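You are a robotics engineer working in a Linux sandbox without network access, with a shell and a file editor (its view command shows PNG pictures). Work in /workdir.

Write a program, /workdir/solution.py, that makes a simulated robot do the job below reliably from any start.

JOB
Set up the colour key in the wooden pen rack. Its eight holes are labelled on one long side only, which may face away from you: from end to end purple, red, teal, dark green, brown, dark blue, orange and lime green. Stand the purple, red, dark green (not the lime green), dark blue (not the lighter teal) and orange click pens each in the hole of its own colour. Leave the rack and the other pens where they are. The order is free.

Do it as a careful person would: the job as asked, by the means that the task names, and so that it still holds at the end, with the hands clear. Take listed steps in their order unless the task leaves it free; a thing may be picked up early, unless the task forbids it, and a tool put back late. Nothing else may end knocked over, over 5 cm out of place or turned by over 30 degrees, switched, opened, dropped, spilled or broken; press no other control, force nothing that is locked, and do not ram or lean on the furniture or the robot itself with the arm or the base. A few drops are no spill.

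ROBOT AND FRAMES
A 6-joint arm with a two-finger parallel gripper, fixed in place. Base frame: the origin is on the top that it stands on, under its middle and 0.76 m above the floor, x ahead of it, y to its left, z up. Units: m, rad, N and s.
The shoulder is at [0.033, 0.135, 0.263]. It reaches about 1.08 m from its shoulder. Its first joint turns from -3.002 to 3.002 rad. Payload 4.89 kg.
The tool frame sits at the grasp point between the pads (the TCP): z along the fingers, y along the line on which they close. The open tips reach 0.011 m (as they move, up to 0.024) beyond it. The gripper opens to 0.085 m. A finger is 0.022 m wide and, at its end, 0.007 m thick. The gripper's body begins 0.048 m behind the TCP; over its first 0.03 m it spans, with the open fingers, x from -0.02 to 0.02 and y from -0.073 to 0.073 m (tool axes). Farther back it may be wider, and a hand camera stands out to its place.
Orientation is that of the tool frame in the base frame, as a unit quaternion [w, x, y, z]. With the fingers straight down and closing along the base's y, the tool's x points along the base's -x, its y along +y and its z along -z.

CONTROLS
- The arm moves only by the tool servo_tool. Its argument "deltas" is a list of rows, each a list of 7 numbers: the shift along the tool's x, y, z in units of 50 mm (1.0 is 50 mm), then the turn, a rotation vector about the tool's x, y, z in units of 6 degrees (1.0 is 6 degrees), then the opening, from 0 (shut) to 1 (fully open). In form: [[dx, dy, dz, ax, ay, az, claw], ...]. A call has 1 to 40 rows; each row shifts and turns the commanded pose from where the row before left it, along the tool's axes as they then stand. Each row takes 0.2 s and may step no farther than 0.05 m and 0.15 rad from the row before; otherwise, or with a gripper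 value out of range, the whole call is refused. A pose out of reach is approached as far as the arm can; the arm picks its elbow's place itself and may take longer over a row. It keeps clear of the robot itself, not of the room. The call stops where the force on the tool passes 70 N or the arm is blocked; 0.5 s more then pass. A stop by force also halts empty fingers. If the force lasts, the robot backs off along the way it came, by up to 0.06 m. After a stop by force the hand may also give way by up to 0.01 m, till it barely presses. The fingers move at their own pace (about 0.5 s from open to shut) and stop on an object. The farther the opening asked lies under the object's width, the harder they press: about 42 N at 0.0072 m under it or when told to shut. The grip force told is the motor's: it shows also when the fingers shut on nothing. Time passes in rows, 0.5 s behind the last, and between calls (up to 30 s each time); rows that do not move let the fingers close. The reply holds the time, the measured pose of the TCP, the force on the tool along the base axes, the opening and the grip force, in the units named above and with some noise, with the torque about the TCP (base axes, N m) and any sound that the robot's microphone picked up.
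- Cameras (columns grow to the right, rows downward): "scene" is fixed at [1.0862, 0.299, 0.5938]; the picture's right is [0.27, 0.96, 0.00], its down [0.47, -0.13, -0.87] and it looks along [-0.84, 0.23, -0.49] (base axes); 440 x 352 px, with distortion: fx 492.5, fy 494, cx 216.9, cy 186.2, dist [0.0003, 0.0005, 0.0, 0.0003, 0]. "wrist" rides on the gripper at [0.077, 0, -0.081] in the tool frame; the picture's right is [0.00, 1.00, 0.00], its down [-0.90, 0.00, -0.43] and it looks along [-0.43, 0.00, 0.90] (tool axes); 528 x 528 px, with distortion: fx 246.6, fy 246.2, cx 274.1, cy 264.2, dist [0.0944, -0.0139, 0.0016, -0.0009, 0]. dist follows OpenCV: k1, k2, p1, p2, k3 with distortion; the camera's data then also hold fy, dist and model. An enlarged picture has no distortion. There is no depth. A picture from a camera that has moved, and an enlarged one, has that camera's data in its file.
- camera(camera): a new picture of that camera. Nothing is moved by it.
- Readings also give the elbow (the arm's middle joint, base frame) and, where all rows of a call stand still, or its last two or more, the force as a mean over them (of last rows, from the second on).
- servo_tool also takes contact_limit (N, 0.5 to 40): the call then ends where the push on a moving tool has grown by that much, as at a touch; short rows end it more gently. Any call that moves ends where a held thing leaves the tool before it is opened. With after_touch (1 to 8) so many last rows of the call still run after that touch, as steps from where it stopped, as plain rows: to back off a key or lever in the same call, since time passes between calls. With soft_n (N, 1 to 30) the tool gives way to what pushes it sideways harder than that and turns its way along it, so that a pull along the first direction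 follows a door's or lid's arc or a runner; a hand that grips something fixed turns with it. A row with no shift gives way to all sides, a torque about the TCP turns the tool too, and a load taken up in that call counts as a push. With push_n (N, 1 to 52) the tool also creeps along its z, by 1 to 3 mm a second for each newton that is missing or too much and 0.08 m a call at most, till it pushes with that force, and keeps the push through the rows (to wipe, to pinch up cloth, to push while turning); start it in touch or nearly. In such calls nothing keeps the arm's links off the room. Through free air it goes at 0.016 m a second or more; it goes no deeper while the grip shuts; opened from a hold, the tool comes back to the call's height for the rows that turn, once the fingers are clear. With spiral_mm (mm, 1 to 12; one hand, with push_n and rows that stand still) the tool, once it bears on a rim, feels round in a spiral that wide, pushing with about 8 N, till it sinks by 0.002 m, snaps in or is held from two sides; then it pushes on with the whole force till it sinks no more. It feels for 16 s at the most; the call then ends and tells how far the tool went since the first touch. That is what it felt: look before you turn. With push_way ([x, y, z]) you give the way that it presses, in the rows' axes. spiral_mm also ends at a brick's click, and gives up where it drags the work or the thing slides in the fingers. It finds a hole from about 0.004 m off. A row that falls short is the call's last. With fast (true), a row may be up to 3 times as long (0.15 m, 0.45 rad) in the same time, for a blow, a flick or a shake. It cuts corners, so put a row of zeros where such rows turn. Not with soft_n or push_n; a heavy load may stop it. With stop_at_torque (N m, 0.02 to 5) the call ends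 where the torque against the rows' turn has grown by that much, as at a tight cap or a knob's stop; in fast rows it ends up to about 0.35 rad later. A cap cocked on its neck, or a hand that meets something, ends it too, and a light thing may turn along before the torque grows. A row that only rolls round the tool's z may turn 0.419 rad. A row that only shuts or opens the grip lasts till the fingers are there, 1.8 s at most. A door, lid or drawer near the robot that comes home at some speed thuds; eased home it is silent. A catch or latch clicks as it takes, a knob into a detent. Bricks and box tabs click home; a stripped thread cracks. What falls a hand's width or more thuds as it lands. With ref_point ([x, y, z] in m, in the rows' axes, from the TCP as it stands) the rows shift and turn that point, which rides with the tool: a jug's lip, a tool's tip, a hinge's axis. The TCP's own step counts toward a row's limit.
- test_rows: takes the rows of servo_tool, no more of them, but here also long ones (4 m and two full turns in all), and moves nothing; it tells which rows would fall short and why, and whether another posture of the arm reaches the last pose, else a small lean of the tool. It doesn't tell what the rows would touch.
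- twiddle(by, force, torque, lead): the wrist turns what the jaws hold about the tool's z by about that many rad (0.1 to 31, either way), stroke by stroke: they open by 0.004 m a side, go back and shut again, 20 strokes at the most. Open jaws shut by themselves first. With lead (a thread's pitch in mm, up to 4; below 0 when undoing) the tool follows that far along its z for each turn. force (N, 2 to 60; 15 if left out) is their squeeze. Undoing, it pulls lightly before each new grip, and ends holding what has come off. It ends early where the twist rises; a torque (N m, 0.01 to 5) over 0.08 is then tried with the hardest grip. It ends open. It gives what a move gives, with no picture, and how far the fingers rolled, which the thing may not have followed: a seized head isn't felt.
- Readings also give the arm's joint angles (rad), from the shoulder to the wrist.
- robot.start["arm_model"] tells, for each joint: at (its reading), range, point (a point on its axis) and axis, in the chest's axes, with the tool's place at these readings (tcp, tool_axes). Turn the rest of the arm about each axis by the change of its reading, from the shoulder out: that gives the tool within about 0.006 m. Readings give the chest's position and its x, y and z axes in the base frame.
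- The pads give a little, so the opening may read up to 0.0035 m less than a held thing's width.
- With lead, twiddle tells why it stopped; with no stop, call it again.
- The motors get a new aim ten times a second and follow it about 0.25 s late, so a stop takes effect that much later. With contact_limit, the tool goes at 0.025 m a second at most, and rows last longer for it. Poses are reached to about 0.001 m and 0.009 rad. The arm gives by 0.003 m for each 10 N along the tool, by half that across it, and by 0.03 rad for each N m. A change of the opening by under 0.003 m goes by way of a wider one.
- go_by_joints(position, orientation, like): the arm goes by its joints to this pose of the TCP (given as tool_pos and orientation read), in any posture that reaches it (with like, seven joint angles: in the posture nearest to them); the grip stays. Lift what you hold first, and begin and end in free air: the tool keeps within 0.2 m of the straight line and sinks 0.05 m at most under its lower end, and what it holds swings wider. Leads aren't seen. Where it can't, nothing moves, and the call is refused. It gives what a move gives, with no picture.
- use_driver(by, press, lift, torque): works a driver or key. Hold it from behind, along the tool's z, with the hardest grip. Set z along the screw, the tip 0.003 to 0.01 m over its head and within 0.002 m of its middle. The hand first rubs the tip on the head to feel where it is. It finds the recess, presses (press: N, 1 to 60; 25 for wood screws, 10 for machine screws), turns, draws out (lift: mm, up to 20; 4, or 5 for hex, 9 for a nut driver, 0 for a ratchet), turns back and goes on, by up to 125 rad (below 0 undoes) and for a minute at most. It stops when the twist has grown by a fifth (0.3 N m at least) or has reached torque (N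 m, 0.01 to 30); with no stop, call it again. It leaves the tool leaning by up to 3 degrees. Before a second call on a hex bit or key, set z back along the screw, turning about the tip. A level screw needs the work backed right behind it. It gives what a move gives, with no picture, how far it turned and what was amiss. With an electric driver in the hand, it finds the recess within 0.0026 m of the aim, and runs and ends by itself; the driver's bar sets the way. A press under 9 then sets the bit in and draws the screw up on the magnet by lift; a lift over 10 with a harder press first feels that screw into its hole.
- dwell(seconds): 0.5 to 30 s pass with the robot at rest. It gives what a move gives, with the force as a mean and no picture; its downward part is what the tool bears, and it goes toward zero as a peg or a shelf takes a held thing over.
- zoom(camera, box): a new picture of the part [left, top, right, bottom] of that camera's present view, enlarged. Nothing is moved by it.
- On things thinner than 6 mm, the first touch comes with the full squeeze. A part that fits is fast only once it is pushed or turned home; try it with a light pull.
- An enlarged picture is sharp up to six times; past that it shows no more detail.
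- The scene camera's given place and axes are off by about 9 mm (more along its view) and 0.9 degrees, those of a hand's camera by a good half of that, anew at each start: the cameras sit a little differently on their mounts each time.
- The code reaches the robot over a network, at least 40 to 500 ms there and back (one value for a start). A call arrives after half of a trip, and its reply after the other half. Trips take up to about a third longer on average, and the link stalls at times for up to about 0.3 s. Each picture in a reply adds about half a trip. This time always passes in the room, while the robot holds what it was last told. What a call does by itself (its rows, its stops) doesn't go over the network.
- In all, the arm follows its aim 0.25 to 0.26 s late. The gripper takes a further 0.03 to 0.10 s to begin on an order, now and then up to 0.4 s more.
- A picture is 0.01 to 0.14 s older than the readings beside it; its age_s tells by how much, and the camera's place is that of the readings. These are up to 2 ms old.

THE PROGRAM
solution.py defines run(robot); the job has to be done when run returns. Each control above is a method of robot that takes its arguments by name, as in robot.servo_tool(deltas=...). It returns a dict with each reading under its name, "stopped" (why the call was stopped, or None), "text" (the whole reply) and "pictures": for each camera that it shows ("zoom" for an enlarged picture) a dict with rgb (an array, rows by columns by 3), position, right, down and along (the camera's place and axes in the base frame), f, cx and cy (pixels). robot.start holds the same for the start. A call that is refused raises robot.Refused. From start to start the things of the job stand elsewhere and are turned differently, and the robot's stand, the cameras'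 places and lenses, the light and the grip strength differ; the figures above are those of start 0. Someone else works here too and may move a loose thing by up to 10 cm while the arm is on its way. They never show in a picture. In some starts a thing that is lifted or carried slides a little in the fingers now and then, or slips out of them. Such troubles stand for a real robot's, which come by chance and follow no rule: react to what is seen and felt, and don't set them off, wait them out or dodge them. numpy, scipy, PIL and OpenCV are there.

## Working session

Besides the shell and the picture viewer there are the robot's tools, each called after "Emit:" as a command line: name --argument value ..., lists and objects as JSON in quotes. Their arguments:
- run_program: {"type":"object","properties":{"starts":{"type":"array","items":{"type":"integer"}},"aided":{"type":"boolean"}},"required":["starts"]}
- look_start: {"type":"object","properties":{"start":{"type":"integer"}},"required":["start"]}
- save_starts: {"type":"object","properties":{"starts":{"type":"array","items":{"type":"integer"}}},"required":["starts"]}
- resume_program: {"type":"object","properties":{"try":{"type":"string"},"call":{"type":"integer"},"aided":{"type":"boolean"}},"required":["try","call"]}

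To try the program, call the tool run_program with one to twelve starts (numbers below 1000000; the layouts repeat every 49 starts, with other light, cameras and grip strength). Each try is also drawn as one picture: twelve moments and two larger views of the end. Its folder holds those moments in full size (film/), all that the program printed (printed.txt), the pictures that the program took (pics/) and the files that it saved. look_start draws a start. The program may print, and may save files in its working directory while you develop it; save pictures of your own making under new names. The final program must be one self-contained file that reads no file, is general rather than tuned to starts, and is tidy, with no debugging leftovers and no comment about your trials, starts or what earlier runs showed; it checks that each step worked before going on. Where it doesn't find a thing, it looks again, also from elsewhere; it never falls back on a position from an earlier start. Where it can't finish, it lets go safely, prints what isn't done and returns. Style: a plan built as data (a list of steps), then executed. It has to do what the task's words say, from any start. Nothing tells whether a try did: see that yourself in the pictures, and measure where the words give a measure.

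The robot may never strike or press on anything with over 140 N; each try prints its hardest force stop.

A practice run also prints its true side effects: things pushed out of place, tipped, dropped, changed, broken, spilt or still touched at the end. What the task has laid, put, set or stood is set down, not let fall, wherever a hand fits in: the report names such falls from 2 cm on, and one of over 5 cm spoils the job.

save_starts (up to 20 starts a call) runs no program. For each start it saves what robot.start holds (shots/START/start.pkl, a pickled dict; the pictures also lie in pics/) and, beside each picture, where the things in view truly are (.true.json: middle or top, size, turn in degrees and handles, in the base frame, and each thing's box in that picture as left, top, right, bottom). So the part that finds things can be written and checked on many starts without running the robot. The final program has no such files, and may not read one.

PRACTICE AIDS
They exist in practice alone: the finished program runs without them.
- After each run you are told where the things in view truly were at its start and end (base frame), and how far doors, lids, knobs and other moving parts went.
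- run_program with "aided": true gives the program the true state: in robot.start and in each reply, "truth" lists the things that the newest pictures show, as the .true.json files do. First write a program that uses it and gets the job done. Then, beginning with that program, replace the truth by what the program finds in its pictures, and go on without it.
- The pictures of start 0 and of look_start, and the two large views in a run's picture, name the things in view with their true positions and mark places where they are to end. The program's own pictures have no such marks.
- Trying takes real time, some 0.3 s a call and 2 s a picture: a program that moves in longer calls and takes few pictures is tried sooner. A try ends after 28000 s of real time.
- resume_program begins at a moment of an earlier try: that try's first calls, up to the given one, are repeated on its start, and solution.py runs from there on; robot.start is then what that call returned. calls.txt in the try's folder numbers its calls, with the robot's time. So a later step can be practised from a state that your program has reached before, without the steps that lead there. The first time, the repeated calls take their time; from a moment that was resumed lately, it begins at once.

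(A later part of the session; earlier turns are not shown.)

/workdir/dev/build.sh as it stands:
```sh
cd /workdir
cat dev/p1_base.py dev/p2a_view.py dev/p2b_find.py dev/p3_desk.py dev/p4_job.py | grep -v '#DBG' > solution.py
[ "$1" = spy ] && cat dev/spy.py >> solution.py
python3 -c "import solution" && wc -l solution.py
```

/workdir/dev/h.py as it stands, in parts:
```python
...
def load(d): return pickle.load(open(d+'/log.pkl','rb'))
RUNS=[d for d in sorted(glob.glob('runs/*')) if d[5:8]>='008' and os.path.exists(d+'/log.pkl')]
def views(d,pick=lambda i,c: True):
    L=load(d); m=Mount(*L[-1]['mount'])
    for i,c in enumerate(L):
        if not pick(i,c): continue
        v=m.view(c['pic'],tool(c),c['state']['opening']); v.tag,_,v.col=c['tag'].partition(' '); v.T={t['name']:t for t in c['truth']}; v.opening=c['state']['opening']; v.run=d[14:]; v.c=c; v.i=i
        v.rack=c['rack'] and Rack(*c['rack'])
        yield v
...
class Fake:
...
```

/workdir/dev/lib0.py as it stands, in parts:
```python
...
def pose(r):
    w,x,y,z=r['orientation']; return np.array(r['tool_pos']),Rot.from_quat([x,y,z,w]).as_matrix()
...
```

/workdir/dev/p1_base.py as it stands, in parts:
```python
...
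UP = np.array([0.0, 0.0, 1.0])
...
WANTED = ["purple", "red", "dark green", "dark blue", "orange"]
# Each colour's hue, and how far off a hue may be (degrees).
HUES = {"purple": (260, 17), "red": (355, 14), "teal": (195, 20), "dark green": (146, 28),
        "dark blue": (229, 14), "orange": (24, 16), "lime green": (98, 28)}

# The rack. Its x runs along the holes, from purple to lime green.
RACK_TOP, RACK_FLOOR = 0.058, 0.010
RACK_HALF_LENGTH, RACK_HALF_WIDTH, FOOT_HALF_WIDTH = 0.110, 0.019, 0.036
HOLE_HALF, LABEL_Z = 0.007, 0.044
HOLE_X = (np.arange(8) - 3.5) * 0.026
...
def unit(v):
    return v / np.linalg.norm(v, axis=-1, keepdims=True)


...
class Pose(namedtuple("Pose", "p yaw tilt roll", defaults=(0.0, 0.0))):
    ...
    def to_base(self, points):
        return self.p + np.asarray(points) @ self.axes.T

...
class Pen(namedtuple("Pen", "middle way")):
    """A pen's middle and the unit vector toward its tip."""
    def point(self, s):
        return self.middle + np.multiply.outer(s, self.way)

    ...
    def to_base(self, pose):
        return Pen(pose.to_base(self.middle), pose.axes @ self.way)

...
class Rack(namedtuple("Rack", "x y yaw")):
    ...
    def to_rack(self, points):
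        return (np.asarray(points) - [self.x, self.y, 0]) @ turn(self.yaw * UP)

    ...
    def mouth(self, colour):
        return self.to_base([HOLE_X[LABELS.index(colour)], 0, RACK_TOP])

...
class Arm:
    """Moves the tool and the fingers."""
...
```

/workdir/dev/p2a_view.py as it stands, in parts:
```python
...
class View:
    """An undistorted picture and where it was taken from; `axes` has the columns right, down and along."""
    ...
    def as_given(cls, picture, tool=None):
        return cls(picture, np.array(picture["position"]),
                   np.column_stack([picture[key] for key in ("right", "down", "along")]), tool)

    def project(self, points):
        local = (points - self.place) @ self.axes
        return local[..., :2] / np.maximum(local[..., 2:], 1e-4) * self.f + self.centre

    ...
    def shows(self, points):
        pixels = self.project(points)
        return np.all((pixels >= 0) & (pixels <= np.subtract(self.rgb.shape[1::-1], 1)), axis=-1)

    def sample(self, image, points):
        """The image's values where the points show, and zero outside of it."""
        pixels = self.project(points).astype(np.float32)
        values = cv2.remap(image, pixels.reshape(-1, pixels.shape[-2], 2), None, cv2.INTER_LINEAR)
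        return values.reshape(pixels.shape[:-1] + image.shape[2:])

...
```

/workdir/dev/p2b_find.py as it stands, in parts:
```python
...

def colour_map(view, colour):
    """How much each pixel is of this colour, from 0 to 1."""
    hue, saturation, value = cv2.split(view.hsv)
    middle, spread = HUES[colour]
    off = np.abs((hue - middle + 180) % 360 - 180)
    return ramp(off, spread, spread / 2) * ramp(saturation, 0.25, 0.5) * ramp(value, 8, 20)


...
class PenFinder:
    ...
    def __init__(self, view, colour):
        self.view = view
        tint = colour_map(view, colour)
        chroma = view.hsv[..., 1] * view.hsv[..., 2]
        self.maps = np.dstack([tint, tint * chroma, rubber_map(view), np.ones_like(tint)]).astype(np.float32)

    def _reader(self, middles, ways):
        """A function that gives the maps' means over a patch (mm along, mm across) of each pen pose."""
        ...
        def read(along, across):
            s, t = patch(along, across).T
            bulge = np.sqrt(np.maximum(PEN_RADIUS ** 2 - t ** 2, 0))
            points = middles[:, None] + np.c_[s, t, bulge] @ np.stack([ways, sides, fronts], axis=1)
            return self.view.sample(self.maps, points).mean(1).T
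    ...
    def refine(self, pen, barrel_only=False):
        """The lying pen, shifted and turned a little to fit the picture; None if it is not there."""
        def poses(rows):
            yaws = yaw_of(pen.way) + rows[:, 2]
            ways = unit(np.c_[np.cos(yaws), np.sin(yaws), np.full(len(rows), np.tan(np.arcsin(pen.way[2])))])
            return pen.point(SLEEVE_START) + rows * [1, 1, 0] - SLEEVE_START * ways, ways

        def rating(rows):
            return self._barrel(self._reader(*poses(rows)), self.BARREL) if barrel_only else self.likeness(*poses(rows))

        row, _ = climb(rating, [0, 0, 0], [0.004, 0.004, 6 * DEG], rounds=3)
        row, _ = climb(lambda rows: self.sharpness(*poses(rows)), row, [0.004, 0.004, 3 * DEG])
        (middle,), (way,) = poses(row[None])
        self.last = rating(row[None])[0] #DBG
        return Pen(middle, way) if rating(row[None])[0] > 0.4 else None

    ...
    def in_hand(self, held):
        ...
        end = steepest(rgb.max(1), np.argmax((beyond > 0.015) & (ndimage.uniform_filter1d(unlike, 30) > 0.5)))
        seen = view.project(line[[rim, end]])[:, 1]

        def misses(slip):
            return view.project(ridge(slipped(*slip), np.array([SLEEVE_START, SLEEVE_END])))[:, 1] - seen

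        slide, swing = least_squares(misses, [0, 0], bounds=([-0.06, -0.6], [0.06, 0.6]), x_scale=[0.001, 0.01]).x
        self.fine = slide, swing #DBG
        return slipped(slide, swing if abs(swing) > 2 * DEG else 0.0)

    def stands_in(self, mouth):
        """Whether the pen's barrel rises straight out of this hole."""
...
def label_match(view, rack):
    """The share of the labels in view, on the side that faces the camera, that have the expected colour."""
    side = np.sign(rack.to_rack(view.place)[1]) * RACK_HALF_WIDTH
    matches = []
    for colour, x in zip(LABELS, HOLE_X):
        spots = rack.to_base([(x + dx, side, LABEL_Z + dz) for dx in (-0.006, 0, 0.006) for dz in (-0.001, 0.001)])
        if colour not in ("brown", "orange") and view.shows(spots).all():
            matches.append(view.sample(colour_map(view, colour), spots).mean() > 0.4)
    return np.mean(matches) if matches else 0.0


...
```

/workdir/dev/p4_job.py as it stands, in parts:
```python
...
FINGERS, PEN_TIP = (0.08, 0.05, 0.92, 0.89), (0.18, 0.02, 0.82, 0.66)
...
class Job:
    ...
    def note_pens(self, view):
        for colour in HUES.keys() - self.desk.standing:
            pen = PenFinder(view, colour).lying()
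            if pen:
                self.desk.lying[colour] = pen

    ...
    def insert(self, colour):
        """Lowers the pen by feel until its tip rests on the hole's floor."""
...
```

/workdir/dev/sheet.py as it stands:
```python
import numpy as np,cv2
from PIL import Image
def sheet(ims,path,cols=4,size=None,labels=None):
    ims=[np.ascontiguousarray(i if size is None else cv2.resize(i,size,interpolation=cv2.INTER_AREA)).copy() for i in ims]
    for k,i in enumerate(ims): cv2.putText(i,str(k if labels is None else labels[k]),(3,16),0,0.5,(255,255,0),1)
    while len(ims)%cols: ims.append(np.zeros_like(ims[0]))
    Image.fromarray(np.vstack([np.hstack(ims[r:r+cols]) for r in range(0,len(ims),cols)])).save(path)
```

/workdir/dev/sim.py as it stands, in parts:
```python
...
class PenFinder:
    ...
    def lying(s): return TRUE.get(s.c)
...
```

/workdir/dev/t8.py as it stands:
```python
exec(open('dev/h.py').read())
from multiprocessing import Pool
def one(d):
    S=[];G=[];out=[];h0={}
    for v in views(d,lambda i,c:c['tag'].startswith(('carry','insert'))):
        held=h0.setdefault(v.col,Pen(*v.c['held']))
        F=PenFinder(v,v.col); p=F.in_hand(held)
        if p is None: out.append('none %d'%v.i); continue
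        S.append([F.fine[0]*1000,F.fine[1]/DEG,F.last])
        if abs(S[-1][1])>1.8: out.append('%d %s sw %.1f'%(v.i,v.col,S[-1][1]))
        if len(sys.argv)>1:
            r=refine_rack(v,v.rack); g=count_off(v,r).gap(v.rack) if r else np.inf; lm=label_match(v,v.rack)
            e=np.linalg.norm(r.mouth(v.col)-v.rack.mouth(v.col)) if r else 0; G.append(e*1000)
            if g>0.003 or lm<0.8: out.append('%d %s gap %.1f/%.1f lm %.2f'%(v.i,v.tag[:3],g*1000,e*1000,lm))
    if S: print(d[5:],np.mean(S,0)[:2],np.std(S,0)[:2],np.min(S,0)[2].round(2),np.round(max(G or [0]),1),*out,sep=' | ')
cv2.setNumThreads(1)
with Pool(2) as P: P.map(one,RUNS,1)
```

View /workdir/dev/a.png

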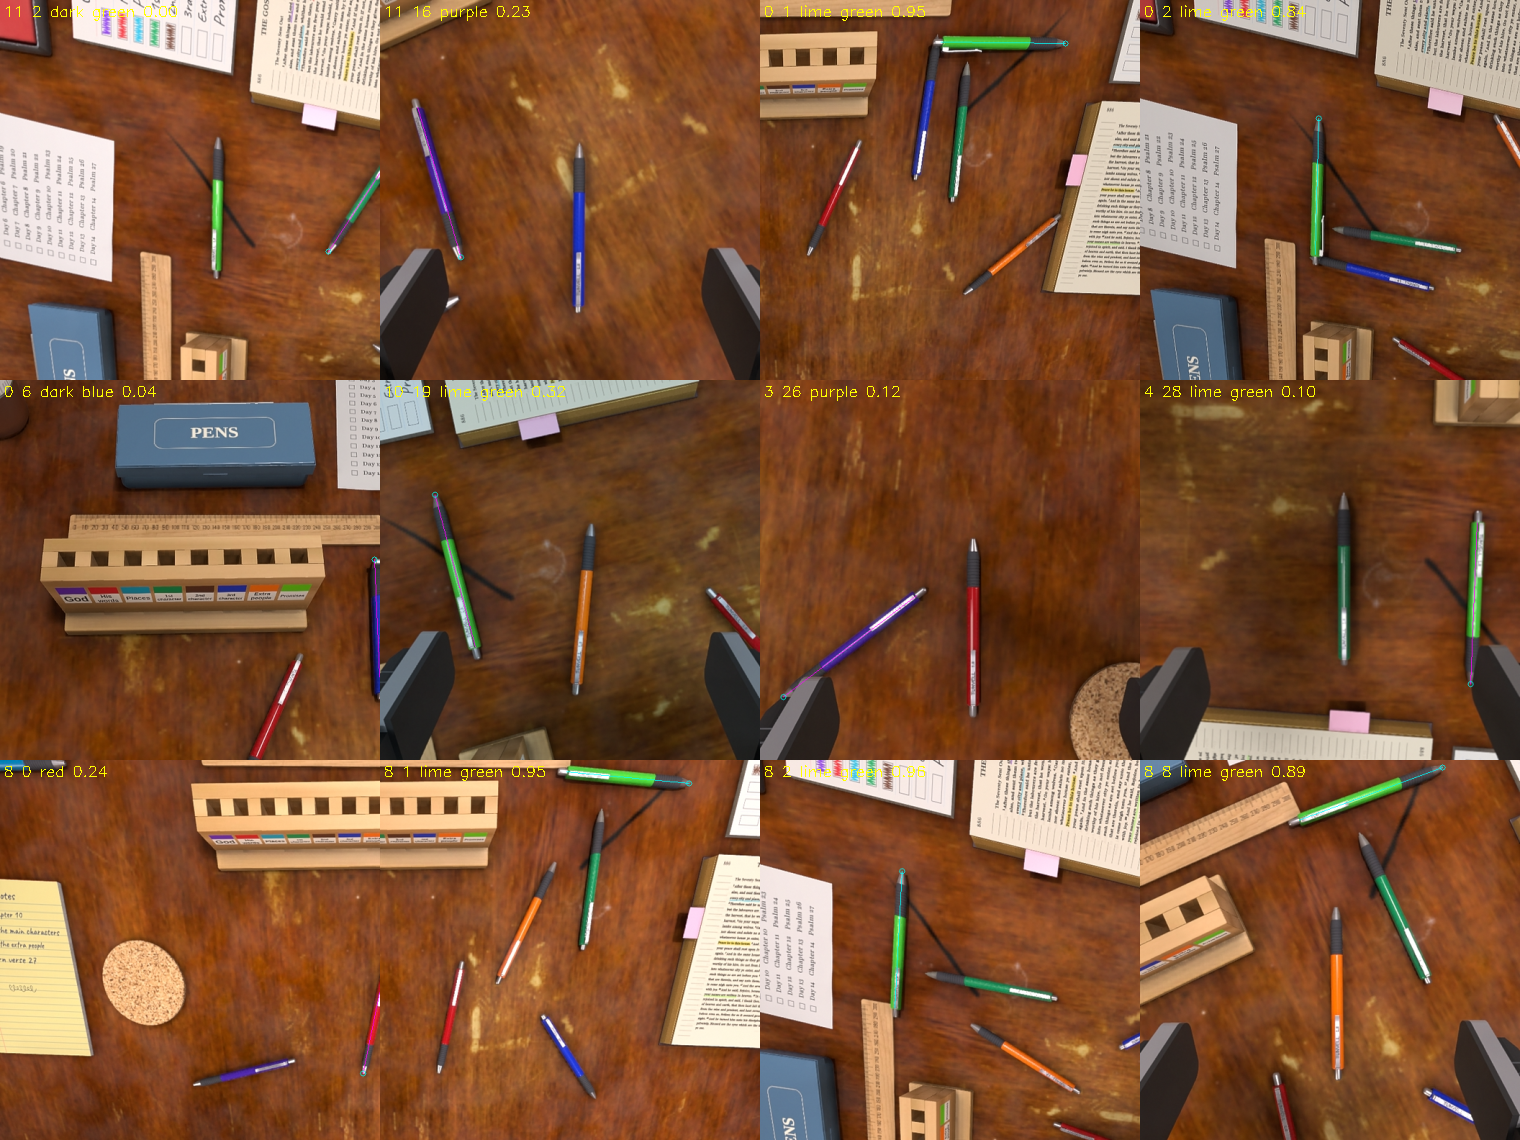

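```bash
cd /workdir; cat > /tmp/a.py <<'E'
exec(open('dev/h.py').read())
ims=[];lab=[]
for d,i,col in [('runs/009_start10',19,'lime green'),('runs/009_start8',107,'orange'),('runs/008_start11',16,'purple')]:
    v=next(views(d,lambda j,c:j==i)); F=PenFinder(v,col); p=F.lying(); im=v.picture['rgb'].copy()
    if p:
        a,b=v.project(p.point(np.array([-.067,.067]))).astype(int); cv2.line(im,tuple(a.tolist()),tuple(b.tolist()),(0,255,255),1); cv2.circle(im,tuple(b.tolist()),4,(0,255,255),1)
    print(F.last)
    ims+=[im,(F.maps[...,[0,0,2]]*255).astype(np.uint8)]
sheet(ims,'dev/a.png',6,(300,300))
E
python3 /tmp/a.py
```

```text
0.32295904
0.42962733
0.22812948
```

View /workdir/dev/a.png

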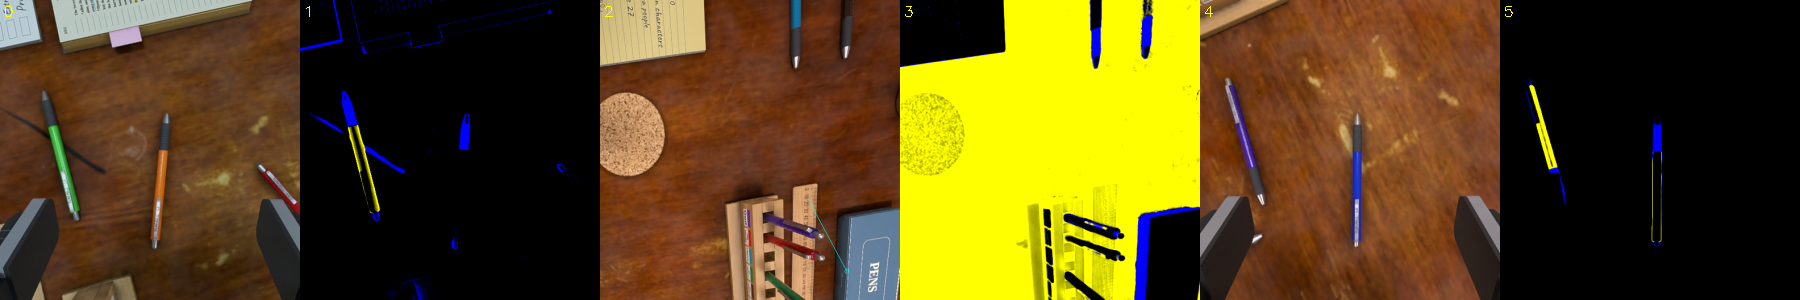

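```bash
cd /workdir; cat > /tmp/a.py <<'E'
exec(open('dev/h.py').read())
v=next(views('runs/009_start10',lambda j,c:j==19))
p=Pen(*v.c['lying']['lime green']); side=np.cross(p.way,UP)
pts=p.point(np.arange(-22,25,4)/1000)[None]+np.arange(-7,7.1,1)[:,None,None]/1000*side+0.003*UP
print(v.sample(v.hsv,pts).mean(1).T); print(v.sample(v.rgb,pts).mean(1).T.round())
for v in views('runs/011_start14',lambda i,c:c['tag'].startswith(('survey','find_pen'))):
    o=[]
    for col in ('orange','lime green'):
        F=PenFinder(v,col); p=F.lying(); o+=[round(float(F.last),2),p and p.middle*1000]
    print(v.i,o)
E
python3 /tmp/a.py
```

```text
[[ 22.68  35.7   84.33 111.35 119.34 122.32 126.39 129.55 129.35 126.65 121.5  118.08 113.73  98.33  53.27]
 [  0.68   0.73   0.74   0.65   0.65   0.63   0.54   0.46   0.47   0.51   0.64   0.7    0.72   0.75   0.76]
 [ 51.59  44.92  62.71 132.43 167.16 177.36 190.77 203.53 198.23 193.27 164.41 145.6  112.97  63.7   34.57]]
[[ 52.  46.  38.  62.  61.  63.  86. 114. 103. 102.  55.  47.  39.  32.  31.]
 [ 30.  29.  56. 138. 169. 177. 189. 205. 197. 200. 162. 147. 114.  63.  24.]
 [ 17.  13.  12.  51.  59.  66.  96. 129. 118. 113.  57.  44.  31.  16.   6.]]
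0 [0.08, None, 0.01, None]
1 [0.83, array([174.17, 698.8 ,   5.  ]), 0.93, array([158.53, 765.61,   5.  ])]
2 [0.79, array([173.74, 698.09,   5.  ]), 0.89, array([158.23, 764.61,   5.  ])]
3 [0.07, None, 0.1, None]
4 [0.04, None, 0.0, None]
5 [0.06, None, 0.01, None]
6 [0.16, None, 0.03, None]
7 [0.05, None, 0.0, None]
8 [0.09, None, 0.14, None]
16 [0.15, None, 0.02, None]
22 [0.06, None, 0.0, None]
28 [0.07, None, 0.0, None]
34 [0.77, array([174.18, 698.16,   5.  ]), 0.94, array([161.4 , 764.95,   5.  ])]
```

```bash
cd /workdir; cat > dev/t11.py <<'E'
exec(open('dev/h.py').read())
from multiprocessing import Pool
import json
def stats(v,p):
    side=unit(np.cross(p.way,v.place-p.middle))
    def med(al,ac): 
        pts=p.point(np.array(al)/1000)[None]+np.array(ac)[:,None,None]/1000*side
        return np.median(v.sample(v.rgb,pts).reshape(-1,3),0)
    return np.r_[med(range(-20,23,2),[-3,-1.5,0,1.5,3]),med(range(29,50,2),[-3,-1.5,0,1.5,3]),med(range(-20,50,2),[-20,-15,15,20])]
def one(d):
    out=[]; L=load(d); first=next((c['lying'] for c in L if c.get('lying')),None)
    for v in views(d,lambda i,c:c['tag'].startswith(('survey','find_pen','pick_up','make_handy')) and i<45):
        for col,p in (first if v.tag=='survey' or not v.c['lying'] else {**{v.col:first[v.col]},**v.c['lying']} if v.col in first else {}).items():
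            p=Pen(*p)
            if not v.shows(p.point(np.array([-0.04,0.07]))).all(): continue
            F=PenFinder(v,col); r=F._reader(p.middle[None],p.way[None])
            if r(F.SLEEVE,(-3,0,3))[2]<0.3: continue
            out.append((d[5:],v.i,col,stats(v,p)))
    return out
cv2.setNumThreads(1)
with Pool(2) as P: R=sum(P.map(one,RUNS),[])
pickle.dump(R,open('dev/cols.pkl','wb'))
E
time python3 dev/t11.py; cat > /tmp/b.py <<'E'
import pickle,numpy as np,cv2
np.set_printoptions(precision=2,suppress=True,linewidth=170)
R=pickle.load(open('dev/cols.pkl','rb'))
def hsv(x): return cv2.cvtColor(x[None].astype(np.float32),cv2.COLOR_RGB2HSV)[0]
for col in sorted({r[2] for r in R}):
    X=np.array([r[3] for r in R if r[2]==col]); h=hsv(X[:,:3]); hb=hsv(X[:,:3]/X[:,3:6]); hd=hsv(X[:,:3]/X[:,6:9]*[110,60,30])
    if col=='red': h[:,0]=(h[:,0]+180)%360-180; hb[:,0]=(hb[:,0]+180)%360-180
    q=lambda a: np.percentile(a,[0,5,50,95,100])
    print(col,len(X),'\n hue',q(h[:,0]),'sat',q(h[:,1]),'val',q(h[:,2]),'\n hue/sleeve',q(hb[:,0]),'val/sleeve',q(hb[:,2]),'sleeve sat',q(hsv(X[:,3:6])[:,1]),q(hsv(X[:,3:6])[:,2]))
for d in sorted({r[0] for r in R}):
    print(d,*[(c[:4],np.round(hsv(np.array([r[3][:3] for r in R if r[2]==c and r[0]==d]))[:,0]).astype(int)[:8]) for c in('lime green','dark green') if any(r[2]==c and r[0]==d for r in R)])
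E
python3 /tmp/b.py
```

```text
dark blue 62 
 hue [230.76 230.94 233.   235.67 237.19] sat [0.66 0.67 0.82 0.87 0.89] val [ 98.2  137.19 177.13 204.33 214.48] 
 hue/sleeve [230.42 230.63 232.02 234.78 236.51] val/sleeve [1.87 2.24 2.65 2.81 2.85] sleeve sat [0.04 0.05 0.07 0.21 0.23] [39.69 54.48 66.78 79.23 82.79]
dark green 62 
 hue [140.86 145.25 151.75 155.51 156.34] sat [0.42 0.57 0.76 0.84 0.85] val [ 50.53  61.95 129.56 155.09 156.13] 
 hue/sleeve [138.1  140.87 148.41 150.1  150.58] val/sleeve [1.38 1.53 2.13 2.5  2.87] sleeve sat [0.04 0.05 0.07 0.2  0.22] [37.36 39.07 67.03 77.61 79.92]
lime green 52 
 hue [112.46 112.57 114.45 121.14 125.09] sat [0.52 0.56 0.67 0.71 0.73] val [158.71 171.67 191.36 221.39 222.34] 
 hue/sleeve [112.45 112.55 113.29 114.34 114.73] val/sleeve [2.72 2.86 2.99 3.13 3.15] sleeve sat [0.02 0.03 0.06 0.21 0.22] [57.63 59.11 68.98 79.27 80.1 ]
orange 29 
 hue [22.57 23.87 25.33 29.4  30.52] sat [0.75 0.78 0.89 0.96 0.97] val [140.14 193.14 219.5  253.94 254.11] 
 hue/sleeve [24.83 24.92 26.08 27.83 32.73] val/sleeve [2.27 3.09 3.57 3.81 3.86] sleeve sat [0.04 0.04 0.07 0.21 0.21] [59.5  61.37 69.42 75.06 75.66]
purple 68 
 hue [248.91 250.24 255.55 258.43 261.2 ] sat [0.58 0.66 0.75 0.79 0.8 ] val [ 75.28 105.84 144.77 169.07 175.55] 
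 hue/sleeve [252.82 253.91 256.2  257.67 259.47] val/sleeve [1.52 1.74 2.23 2.56 2.81] sleeve sat [0.04 0.05 0.07 0.21 0.22] [50.75 54.01 65.12 75.13 76.81]
red 66 
 hue [-3.84 -3.06 -1.95 -0.89  0.39] sat [0.72 0.75 0.85 0.88 0.89] val [ 81.99 109.98 160.17 193.24 208.58] 
 hue/sleeve [-1.79 -1.58 -1.12 -0.02  1.07] val/sleeve [2.22 2.26 2.65 3.2  3.58] sleeve sat [0.04 0.06 0.07 0.19 0.2 ] [30.36 43.49 66.02 75.71 79.6 ]
teal 2 
 hue [200.73 200.76 201.08 201.39 201.42] sat [0.83 0.84 0.86 0.88 0.88] val [140.55 142.18 156.85 171.52 173.15] 
 hue/sleeve [197.72 197.73 197.85 197.97 197.99] val/sleeve [2.48 2.48 2.49 2.51 2.51] sleeve sat [0.06 0.06 0.06 0.07 0.07] [56.7  57.32 62.88 68.44 69.05]
008_start11 ('lime', array([113, 114]))
009_start0 ('lime', array([113, 115])) ('dark', array([151, 152]))
009_start1 ('lime', array([115, 116])) ('dark', array([148, 153, 152, 152]))
009_start10 ('lime', array([119, 121, 125, 125]))
009_start3 ('lime', array([113, 114])) ('dark', array([145, 152, 153, 152]))
009_start4 ('lime', array([114, 116])) ('dark', array([150, 151, 151, 151, 145, 141]))
009_start5 ('lime', array([115, 117, 117])) ('dark', array([154, 154, 154, 151]))
009_start8 ('lime', array([113, 113, 113, 113])) ('dark', array([151, 151, 151, 152]))
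009_start9 ('lime', array([116, 120, 118])) ('dark', array([154, 153, 152, 154, 154]))
011_start0 ('lime', array([113, 115, 114, 113, 113])) ('dark', array([151, 152, 152, 151]))
011_start10 ('lime', array([119, 121])) ('dark', array([156, 156, 155, 156, 156]))
011_start14 ('lime', array([113, 114, 113]))
011_start20 ('lime', array([113, 115, 115, 115])) ('dark', array([152, 151, 152, 150]))
011_start29 ('lime', array([114, 117, 114, 114])) ('dark', array([152, 153, 152, 147, 145]))
011_start4 ('lime', array([114, 116])) ('dark', array([151, 151, 152, 144, 146]))
011_start5 ('lime', array([116, 117, 117, 115])) ('dark', array([154, 153, 153, 153, 149, 146]))
011_start8 ('lime', array([112, 113, 113, 113])) ('dark', array([151, 151, 151, 152]))
real	0m4.284s
user	0m7.194s
sys	0m0.859s
```

```bash
cd /workdir; cat > /tmp/a.py <<'E'
exec(open('dev/h.py').read())
R=pickle.load(open('dev/cols.pkl','rb')); ims=[]
for n in range(30):
    r=Fake(n); arm=Arm(r); v=View.as_given(r.start['pictures']['wrist'])
    pts=arm.pose.to_base([(x,s*arm.opening/2,z) for s in(-1,1) for x in np.linspace(-0.006,0.006,5) for z in np.linspace(-0.02,0.002,8)])
    c=np.median(v.sample(v.rgb,pts),0)
    S=[x[3][3:6] for x in R if x[0].endswith('start%d'%n)]
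    s=np.median(S,0) if S else None
    print(n,c.round(),c/c.mean(),s is not None and s/s.mean(), s is not None and s.mean().round())
    if n<4:
        im=v.picture['rgb'].copy()
        for p in v.project(pts).astype(int): cv2.circle(im,tuple(p.tolist()),1,(0,255,0))
        ims.append(im)
sheet(ims,'dev/a.png',4,(400,400))
for d in RUNS:
    v=next(views(d,lambda i,c:i==6)); rack=Rack(*load(d)[10]['rack']); side=np.sign(rack.to_rack(v.place)[1]) * RACK_HALF_WIDTH
    print(d,[int(np.median(v.sample(v.hsv,rack.to_base([(x + dx, side, LABEL_Z + dz) for dx in (-0.006, 0, 0.006) for dz in (-0.001, 0.001)]))[:,0])) for x in HOLE_X])
E
python3 /tmp/a.py
```

```text
0 [71. 52. 41.] [1.29 0.95 0.76] [1.   0.97 1.03] 57.0
1 [36. 32. 29.] [1.11 0.99 0.9 ] [0.98 0.97 1.05] 59.0
2 [36. 31. 27.] [1.14 0.98 0.87] False False
3 [50. 36. 30.] [1.3  0.92 0.78] [1.01 0.96 1.03] 62.0
4 [45. 38. 35.] [1.14 0.97 0.89] [0.99 0.97 1.04] 64.0
5 [41. 37. 35.] [1.09 0.98 0.93] [0.96 0.97 1.07] 61.0
6 [174. 129.  93.] [1.32 0.98 0.7 ] False False
7 [39. 32. 28.] [1.19 0.97 0.84] False False
8 [109.  59.  38.] [1.59 0.86 0.55] [1.03 0.96 1.01] 72.0
9 [42. 37. 33.] [1.12 0.99 0.89] [0.95 0.97 1.08] 65.0
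10 [37. 37. 34.] [1.03 1.03 0.94] [0.88 0.99 1.12] 59.0
11 [42. 35. 30.] [1.17 0.98 0.85] [1.01 0.97 1.03] 66.0
12 [47. 43. 40.] [1.09 0.99 0.92] False False
13 [40. 34. 29.] [1.17 0.98 0.85] False False
14 [44. 37. 31.] [1.18 0.98 0.83] [1.02 0.96 1.02] 69.0
15 [35. 31. 29.] [1.1  0.99 0.91] False False
16 [44. 35. 29.] [1.22 0.98 0.8 ] False False
17 [64. 48. 23.] [1.42 1.06 0.52] False False
18 [38. 34. 32.] [1.1  0.98 0.92] False False
19 [42. 36. 31.] [1.16 0.99 0.85] False False
20 [39. 31. 26.] [1.21 0.97 0.82] [1.   0.96 1.04] 65.0
21 [40. 35. 32.] [1.12 0.98 0.9 ] False False
22 [45. 40. 36.] [1.12 0.98 0.89] False False
23 [42. 34. 29.] [1.19 0.97 0.84] False False
24 [42. 37. 34.] [1.12 0.99 0.9 ] False False
25 [97. 67. 47.] [1.37 0.95 0.67] False False
26 [33. 28. 26.] [1.14 0.97 0.88] False False
27 [41. 36. 35.] [1.1  0.97 0.93] False False
28 [40. 36. 34.] [1.09 0.99 0.93] False False
29 [49. 41. 32.] [1.19 1.02 0.79] [0.99 0.97 1.04] 66.0
runs/008_start11 [276, 1, 188, 139, 18, 235, 22, 89]Traceback (most recent call last):
  File "/tmp/a.py", line 16, in <module>
    v=next(views(d,lambda i,c:i==6)); rack=Rack(*load(d)[10]['rack']); side=np.sign(rack.to_rack(v.place)[1]) * RACK_HALF_WIDTH
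                                                 ~~~~~~~^^^^
IndexError: list index out of range
```

```bash
cd /workdir; cat > dev/ed.py <<'E'
class Ed:
    def __init__(s,p): s.p=p
    def __enter__(s): s.t=open(s.p).read(); return s
    def __exit__(s,e,*a):
        if e is None: open(s.p,'w').write(s.t)
    def sub(s,a,b,n=1):
        assert s.t.count(a)==n,(s.t.count(a),a)
        s.t=s.t.replace(a,b)
    def between(s,a,b,new):
        i=s.t.index(a); j=s.t.index(b,i) if b else len(s.t)
        s.t=s.t[:i]+new+s.t[j:]
E
python3 - <<'E'
import sys; sys.path.insert(0,'dev')
from ed import Ed
with Ed('dev/p1_base.py') as e:
    e.between("# Each colour's hue","\n# The rack. Its x",'''# Hues, each with how far off it may be (degrees). Brown and orange labels look too much like the wood.
PEN_HUES = {"purple": (258, 16), "red": (357, 14), "teal": (199, 20), "dark green": (154, 26),
            "dark blue": (231, 14), "orange": (25, 16), "lime green": (111, 28)}
LABEL_HUES = {"purple": (272, 28), "red": (357, 14), "teal": (190, 24), "dark green": (142, 28),
              "dark blue": (233, 20), "lime green": (93, 28)}
''')
with Ed('dev/p2b_find.py') as e:
    e.sub('''def colour_map(view, colour):
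    """How much each pixel is of this colour, from 0 to 1."""''','''def hue_map(view, middle, spread):
    """How much each pixel is of this hue, from 0 to 1."""''')
    e.sub('    middle, spread = HUES[colour]\n','')
    e.sub('tint = colour_map(view, colour)','tint = hue_map(view, *PEN_HUES[colour])')
    e.sub('if colour not in ("brown", "orange") and','if colour in LABEL_HUES and')
    e.sub('view.sample(colour_map(view, colour), spots)','view.sample(hue_map(view, *LABEL_HUES[colour]), spots)')
    e.sub('rating(row[None])[0] > 0.4 else','rating(row[None])[0] > 0.5 else')
with Ed('dev/p4_job.py') as e:
    e.sub('in HUES.keys()','in PEN_HUES.keys()')
E
grep -n "HUES\|colour_map" dev/p*.py; cat > dev/t12.py <<'E'
exec(open('dev/h.py').read())
from multiprocessing import Pool
def one(d):
    L=load(d); a=[];b=[];lm=[]; known={}
    for v in views(d):
        known.update(v.c.get('lying') or {})
        nxt=L[min(v.i+1,len(L)-1)]
        if tuple(v.c.get('part',()))==FINGERS:
            F=PenFinder(v,v.col); p=F.lying(); a.append(F.last)
        if v.tag=='let_go':
            F=PenFinder(v,v.col); F.stands_in(v.rack.mouth(v.col)); b.append(F.last)
        if v.tag in('carry','insert'): lm.append(label_match(v,v.rack))
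        if v.i>45: break
    if a: print(d[5:],np.sort(a)[:3],np.sort(b)[:2],np.sort(lm)[:2])
cv2.setNumThreads(1)
with Pool(2) as P: P.map(one,RUNS,1)
E
time python3 dev/t12.py; for e in 0.0555 0.0549; do sed -i -E "s/(SLEEVE_START, SLEEVE_END, CONE_RADIUS = 0.0262, )[0-9.]+/\1$e/" dev/p1_base.py; python3 dev/t8.py | grep 011; done
```

```text
dev/p1_base.py:20:PEN_HUES = {"purple": (258, 16), "red": (357, 14), "teal": (199, 20), "dark green": (154, 26),
dev/p1_base.py:22:LABEL_HUES = {"purple": (272, 28), "red": (357, 14), "teal": (190, 24), "dark green": (142, 28),
dev/p2b_find.py:44:        tint = hue_map(view, *PEN_HUES[colour])
dev/p2b_find.py:248:        if colour in LABEL_HUES and view.shows(spots).all():
dev/p2b_find.py:249:            matches.append(view.sample(hue_map(view, *LABEL_HUES[colour]), spots).mean() > 0.4)
dev/p4_job.py:67:        for colour in PEN_HUES.keys() - self.desk.standing:
011_start10 [0.85 0.95 0.95] [1. 1.] [0.83 1.  ]
011_start20 [0.86 0.96 0.99] [0.97 0.98] [1. 1.]
011_start29 [0.86 0.88 0.94] [0.99 1.  ] [1. 1.]
011_start8 [0.89 0.95 0.95] [0.83 0.98] [1. 1.]
011_start0 [0.87 0.92 0.98] [0.94 0.99] [0.83 0.83]
011_start14 [0.71 0.82 0.84] [0.9  0.95] [0.83 1.  ]
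011_start4 [0.71 0.92 0.95] [0.95 0.98] [1. 1.]
011_start5 [0.78 0.84 0.86] [0.99 1.  ] [1. 1.]
011_start0 | [-0.04 -0.07] | [0.31 0.47] | 0.86 | 0
011_start14 | [0.21 0.11] | [0.42 0.76] | 0.79 | 0
011_start29 | [-0.34  0.36] | [0.32 0.18] | 0.93 | 0
011_start5 | [ 0.16 -0.45] | [0.76 1.07] | 0.94 | 0 | 11 dark blue sw -3.7 | 12 dark blue sw -2.1
011_start10 | [0.07 0.23] | [0.74 0.24] | 0.96 | 0
011_start20 | [-0.22 -0.4 ] | [0.32 0.4 ] | 0.88 | 0
011_start4 | [ 0.07 -0.35] | [0.27 0.65] | 0.92 | 0
011_start8 | [-0.48 -0.01] | [0.29 0.23] | 0.86 | 0
011_start10 | [0.04 1.9 ] | [0.72 0.17] | 0.96 | 0 | 10 orange sw 2.2 | 11 orange sw 1.9 | 12 orange sw 1.9 | 19 dark green sw 1.9 | 24 dark blue sw 2.2 | 25 dark blue sw 1.9 | 26 dark blue sw 1.9 | 30 red sw 2.0 | 31 red sw 2.0 | 32 red sw 2.0 | 36 purple sw 1.9 | 37 purple sw 2.1 | 38 purple sw 1.9
011_start20 | [-0.18  1.3 ] | [0.3  0.31] | 0.88 | 0
011_start4 | [0.02 1.24] | [0.19 0.68] | 0.92 | 0 | 16 dark blue sw 1.9 | 22 dark green sw 2.0 | 23 dark green sw 2.0
011_start8 | [-0.45  1.72] | [0.31 0.29] | 0.86 | 0 | 16 dark blue sw 1.9 | 18 dark blue sw 1.9 | 22 dark green sw 1.9 | 29 red sw 2.4 | 30 red sw 2.0 | 34 purple sw 1.9
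011_start0 | [-0.1   1.43] | [0.35 0.39] | 0.86 | 0 | 38 dark blue sw 1.9
011_start14 | [0.23 1.74] | [0.38 0.79] | 0.79 | 0 | 12 dark green sw 1.8 | 13 dark green sw 2.4 | 14 dark green sw 2.1 | 18 dark blue sw 2.2 | 19 dark blue sw 2.2 | 24 red sw 2.8 | 25 red sw 2.8 | 26 red sw 2.8
011_start29 | [-0.38  1.96] | [0.32 0.19] | 0.93 | 0 | 10 orange sw 2.3 | 11 orange sw 2.1 | 12 orange sw 2.1 | 18 dark green sw 1.9 | 19 dark green sw 1.8 | 20 dark green sw 2.1 | 24 red sw 1.8 | 25 red sw 1.8 | 26 red sw 1.8 | 30 dark blue sw 2.1 | 31 dark blue sw 2.1 | 32 dark blue sw 1.9 | 36 purple sw 1.8 | 37 purple sw 2.1
011_start5 | [0.24 1.52] | [0.84 1.24] | 0.94 | 0 | 11 dark blue sw -2.2 | 19 dark green sw 2.5 | 20 dark green sw 2.2 | 21 dark green sw 2.2 | 25 orange sw 2.2 | 26 orange sw 2.2 | 31 red sw 2.3 | 32 red sw 2.3 | 33 red sw 1.9 | 37 purple sw 1.9 | 38 purple sw 1.9 | 39 purple sw 1.9
real	0m19.035s
user	0m35.384s
sys	0m1.453s
```

```bash
cd /workdir; sed -i -E "s/(SLEEVE_START, SLEEVE_END, CONE_RADIUS = 0.0262, )[0-9.]+/\10.0555/" dev/p1_base.py; sed -i 's/abs(swing) > 2 \* DEG/abs(swing) > 3 * DEG/' dev/p2b_find.py; bash dev/build.sh spy; python3 dev/sim.py "[0,1]"
```

```text
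1283 solution.py
1 2s 872 [] [] []
0 3s 1264 [('gauge', 3), ('green', (0.0, 0, 0, 0)), ('green', (0.0, 0, 0, 0))] [] []
```

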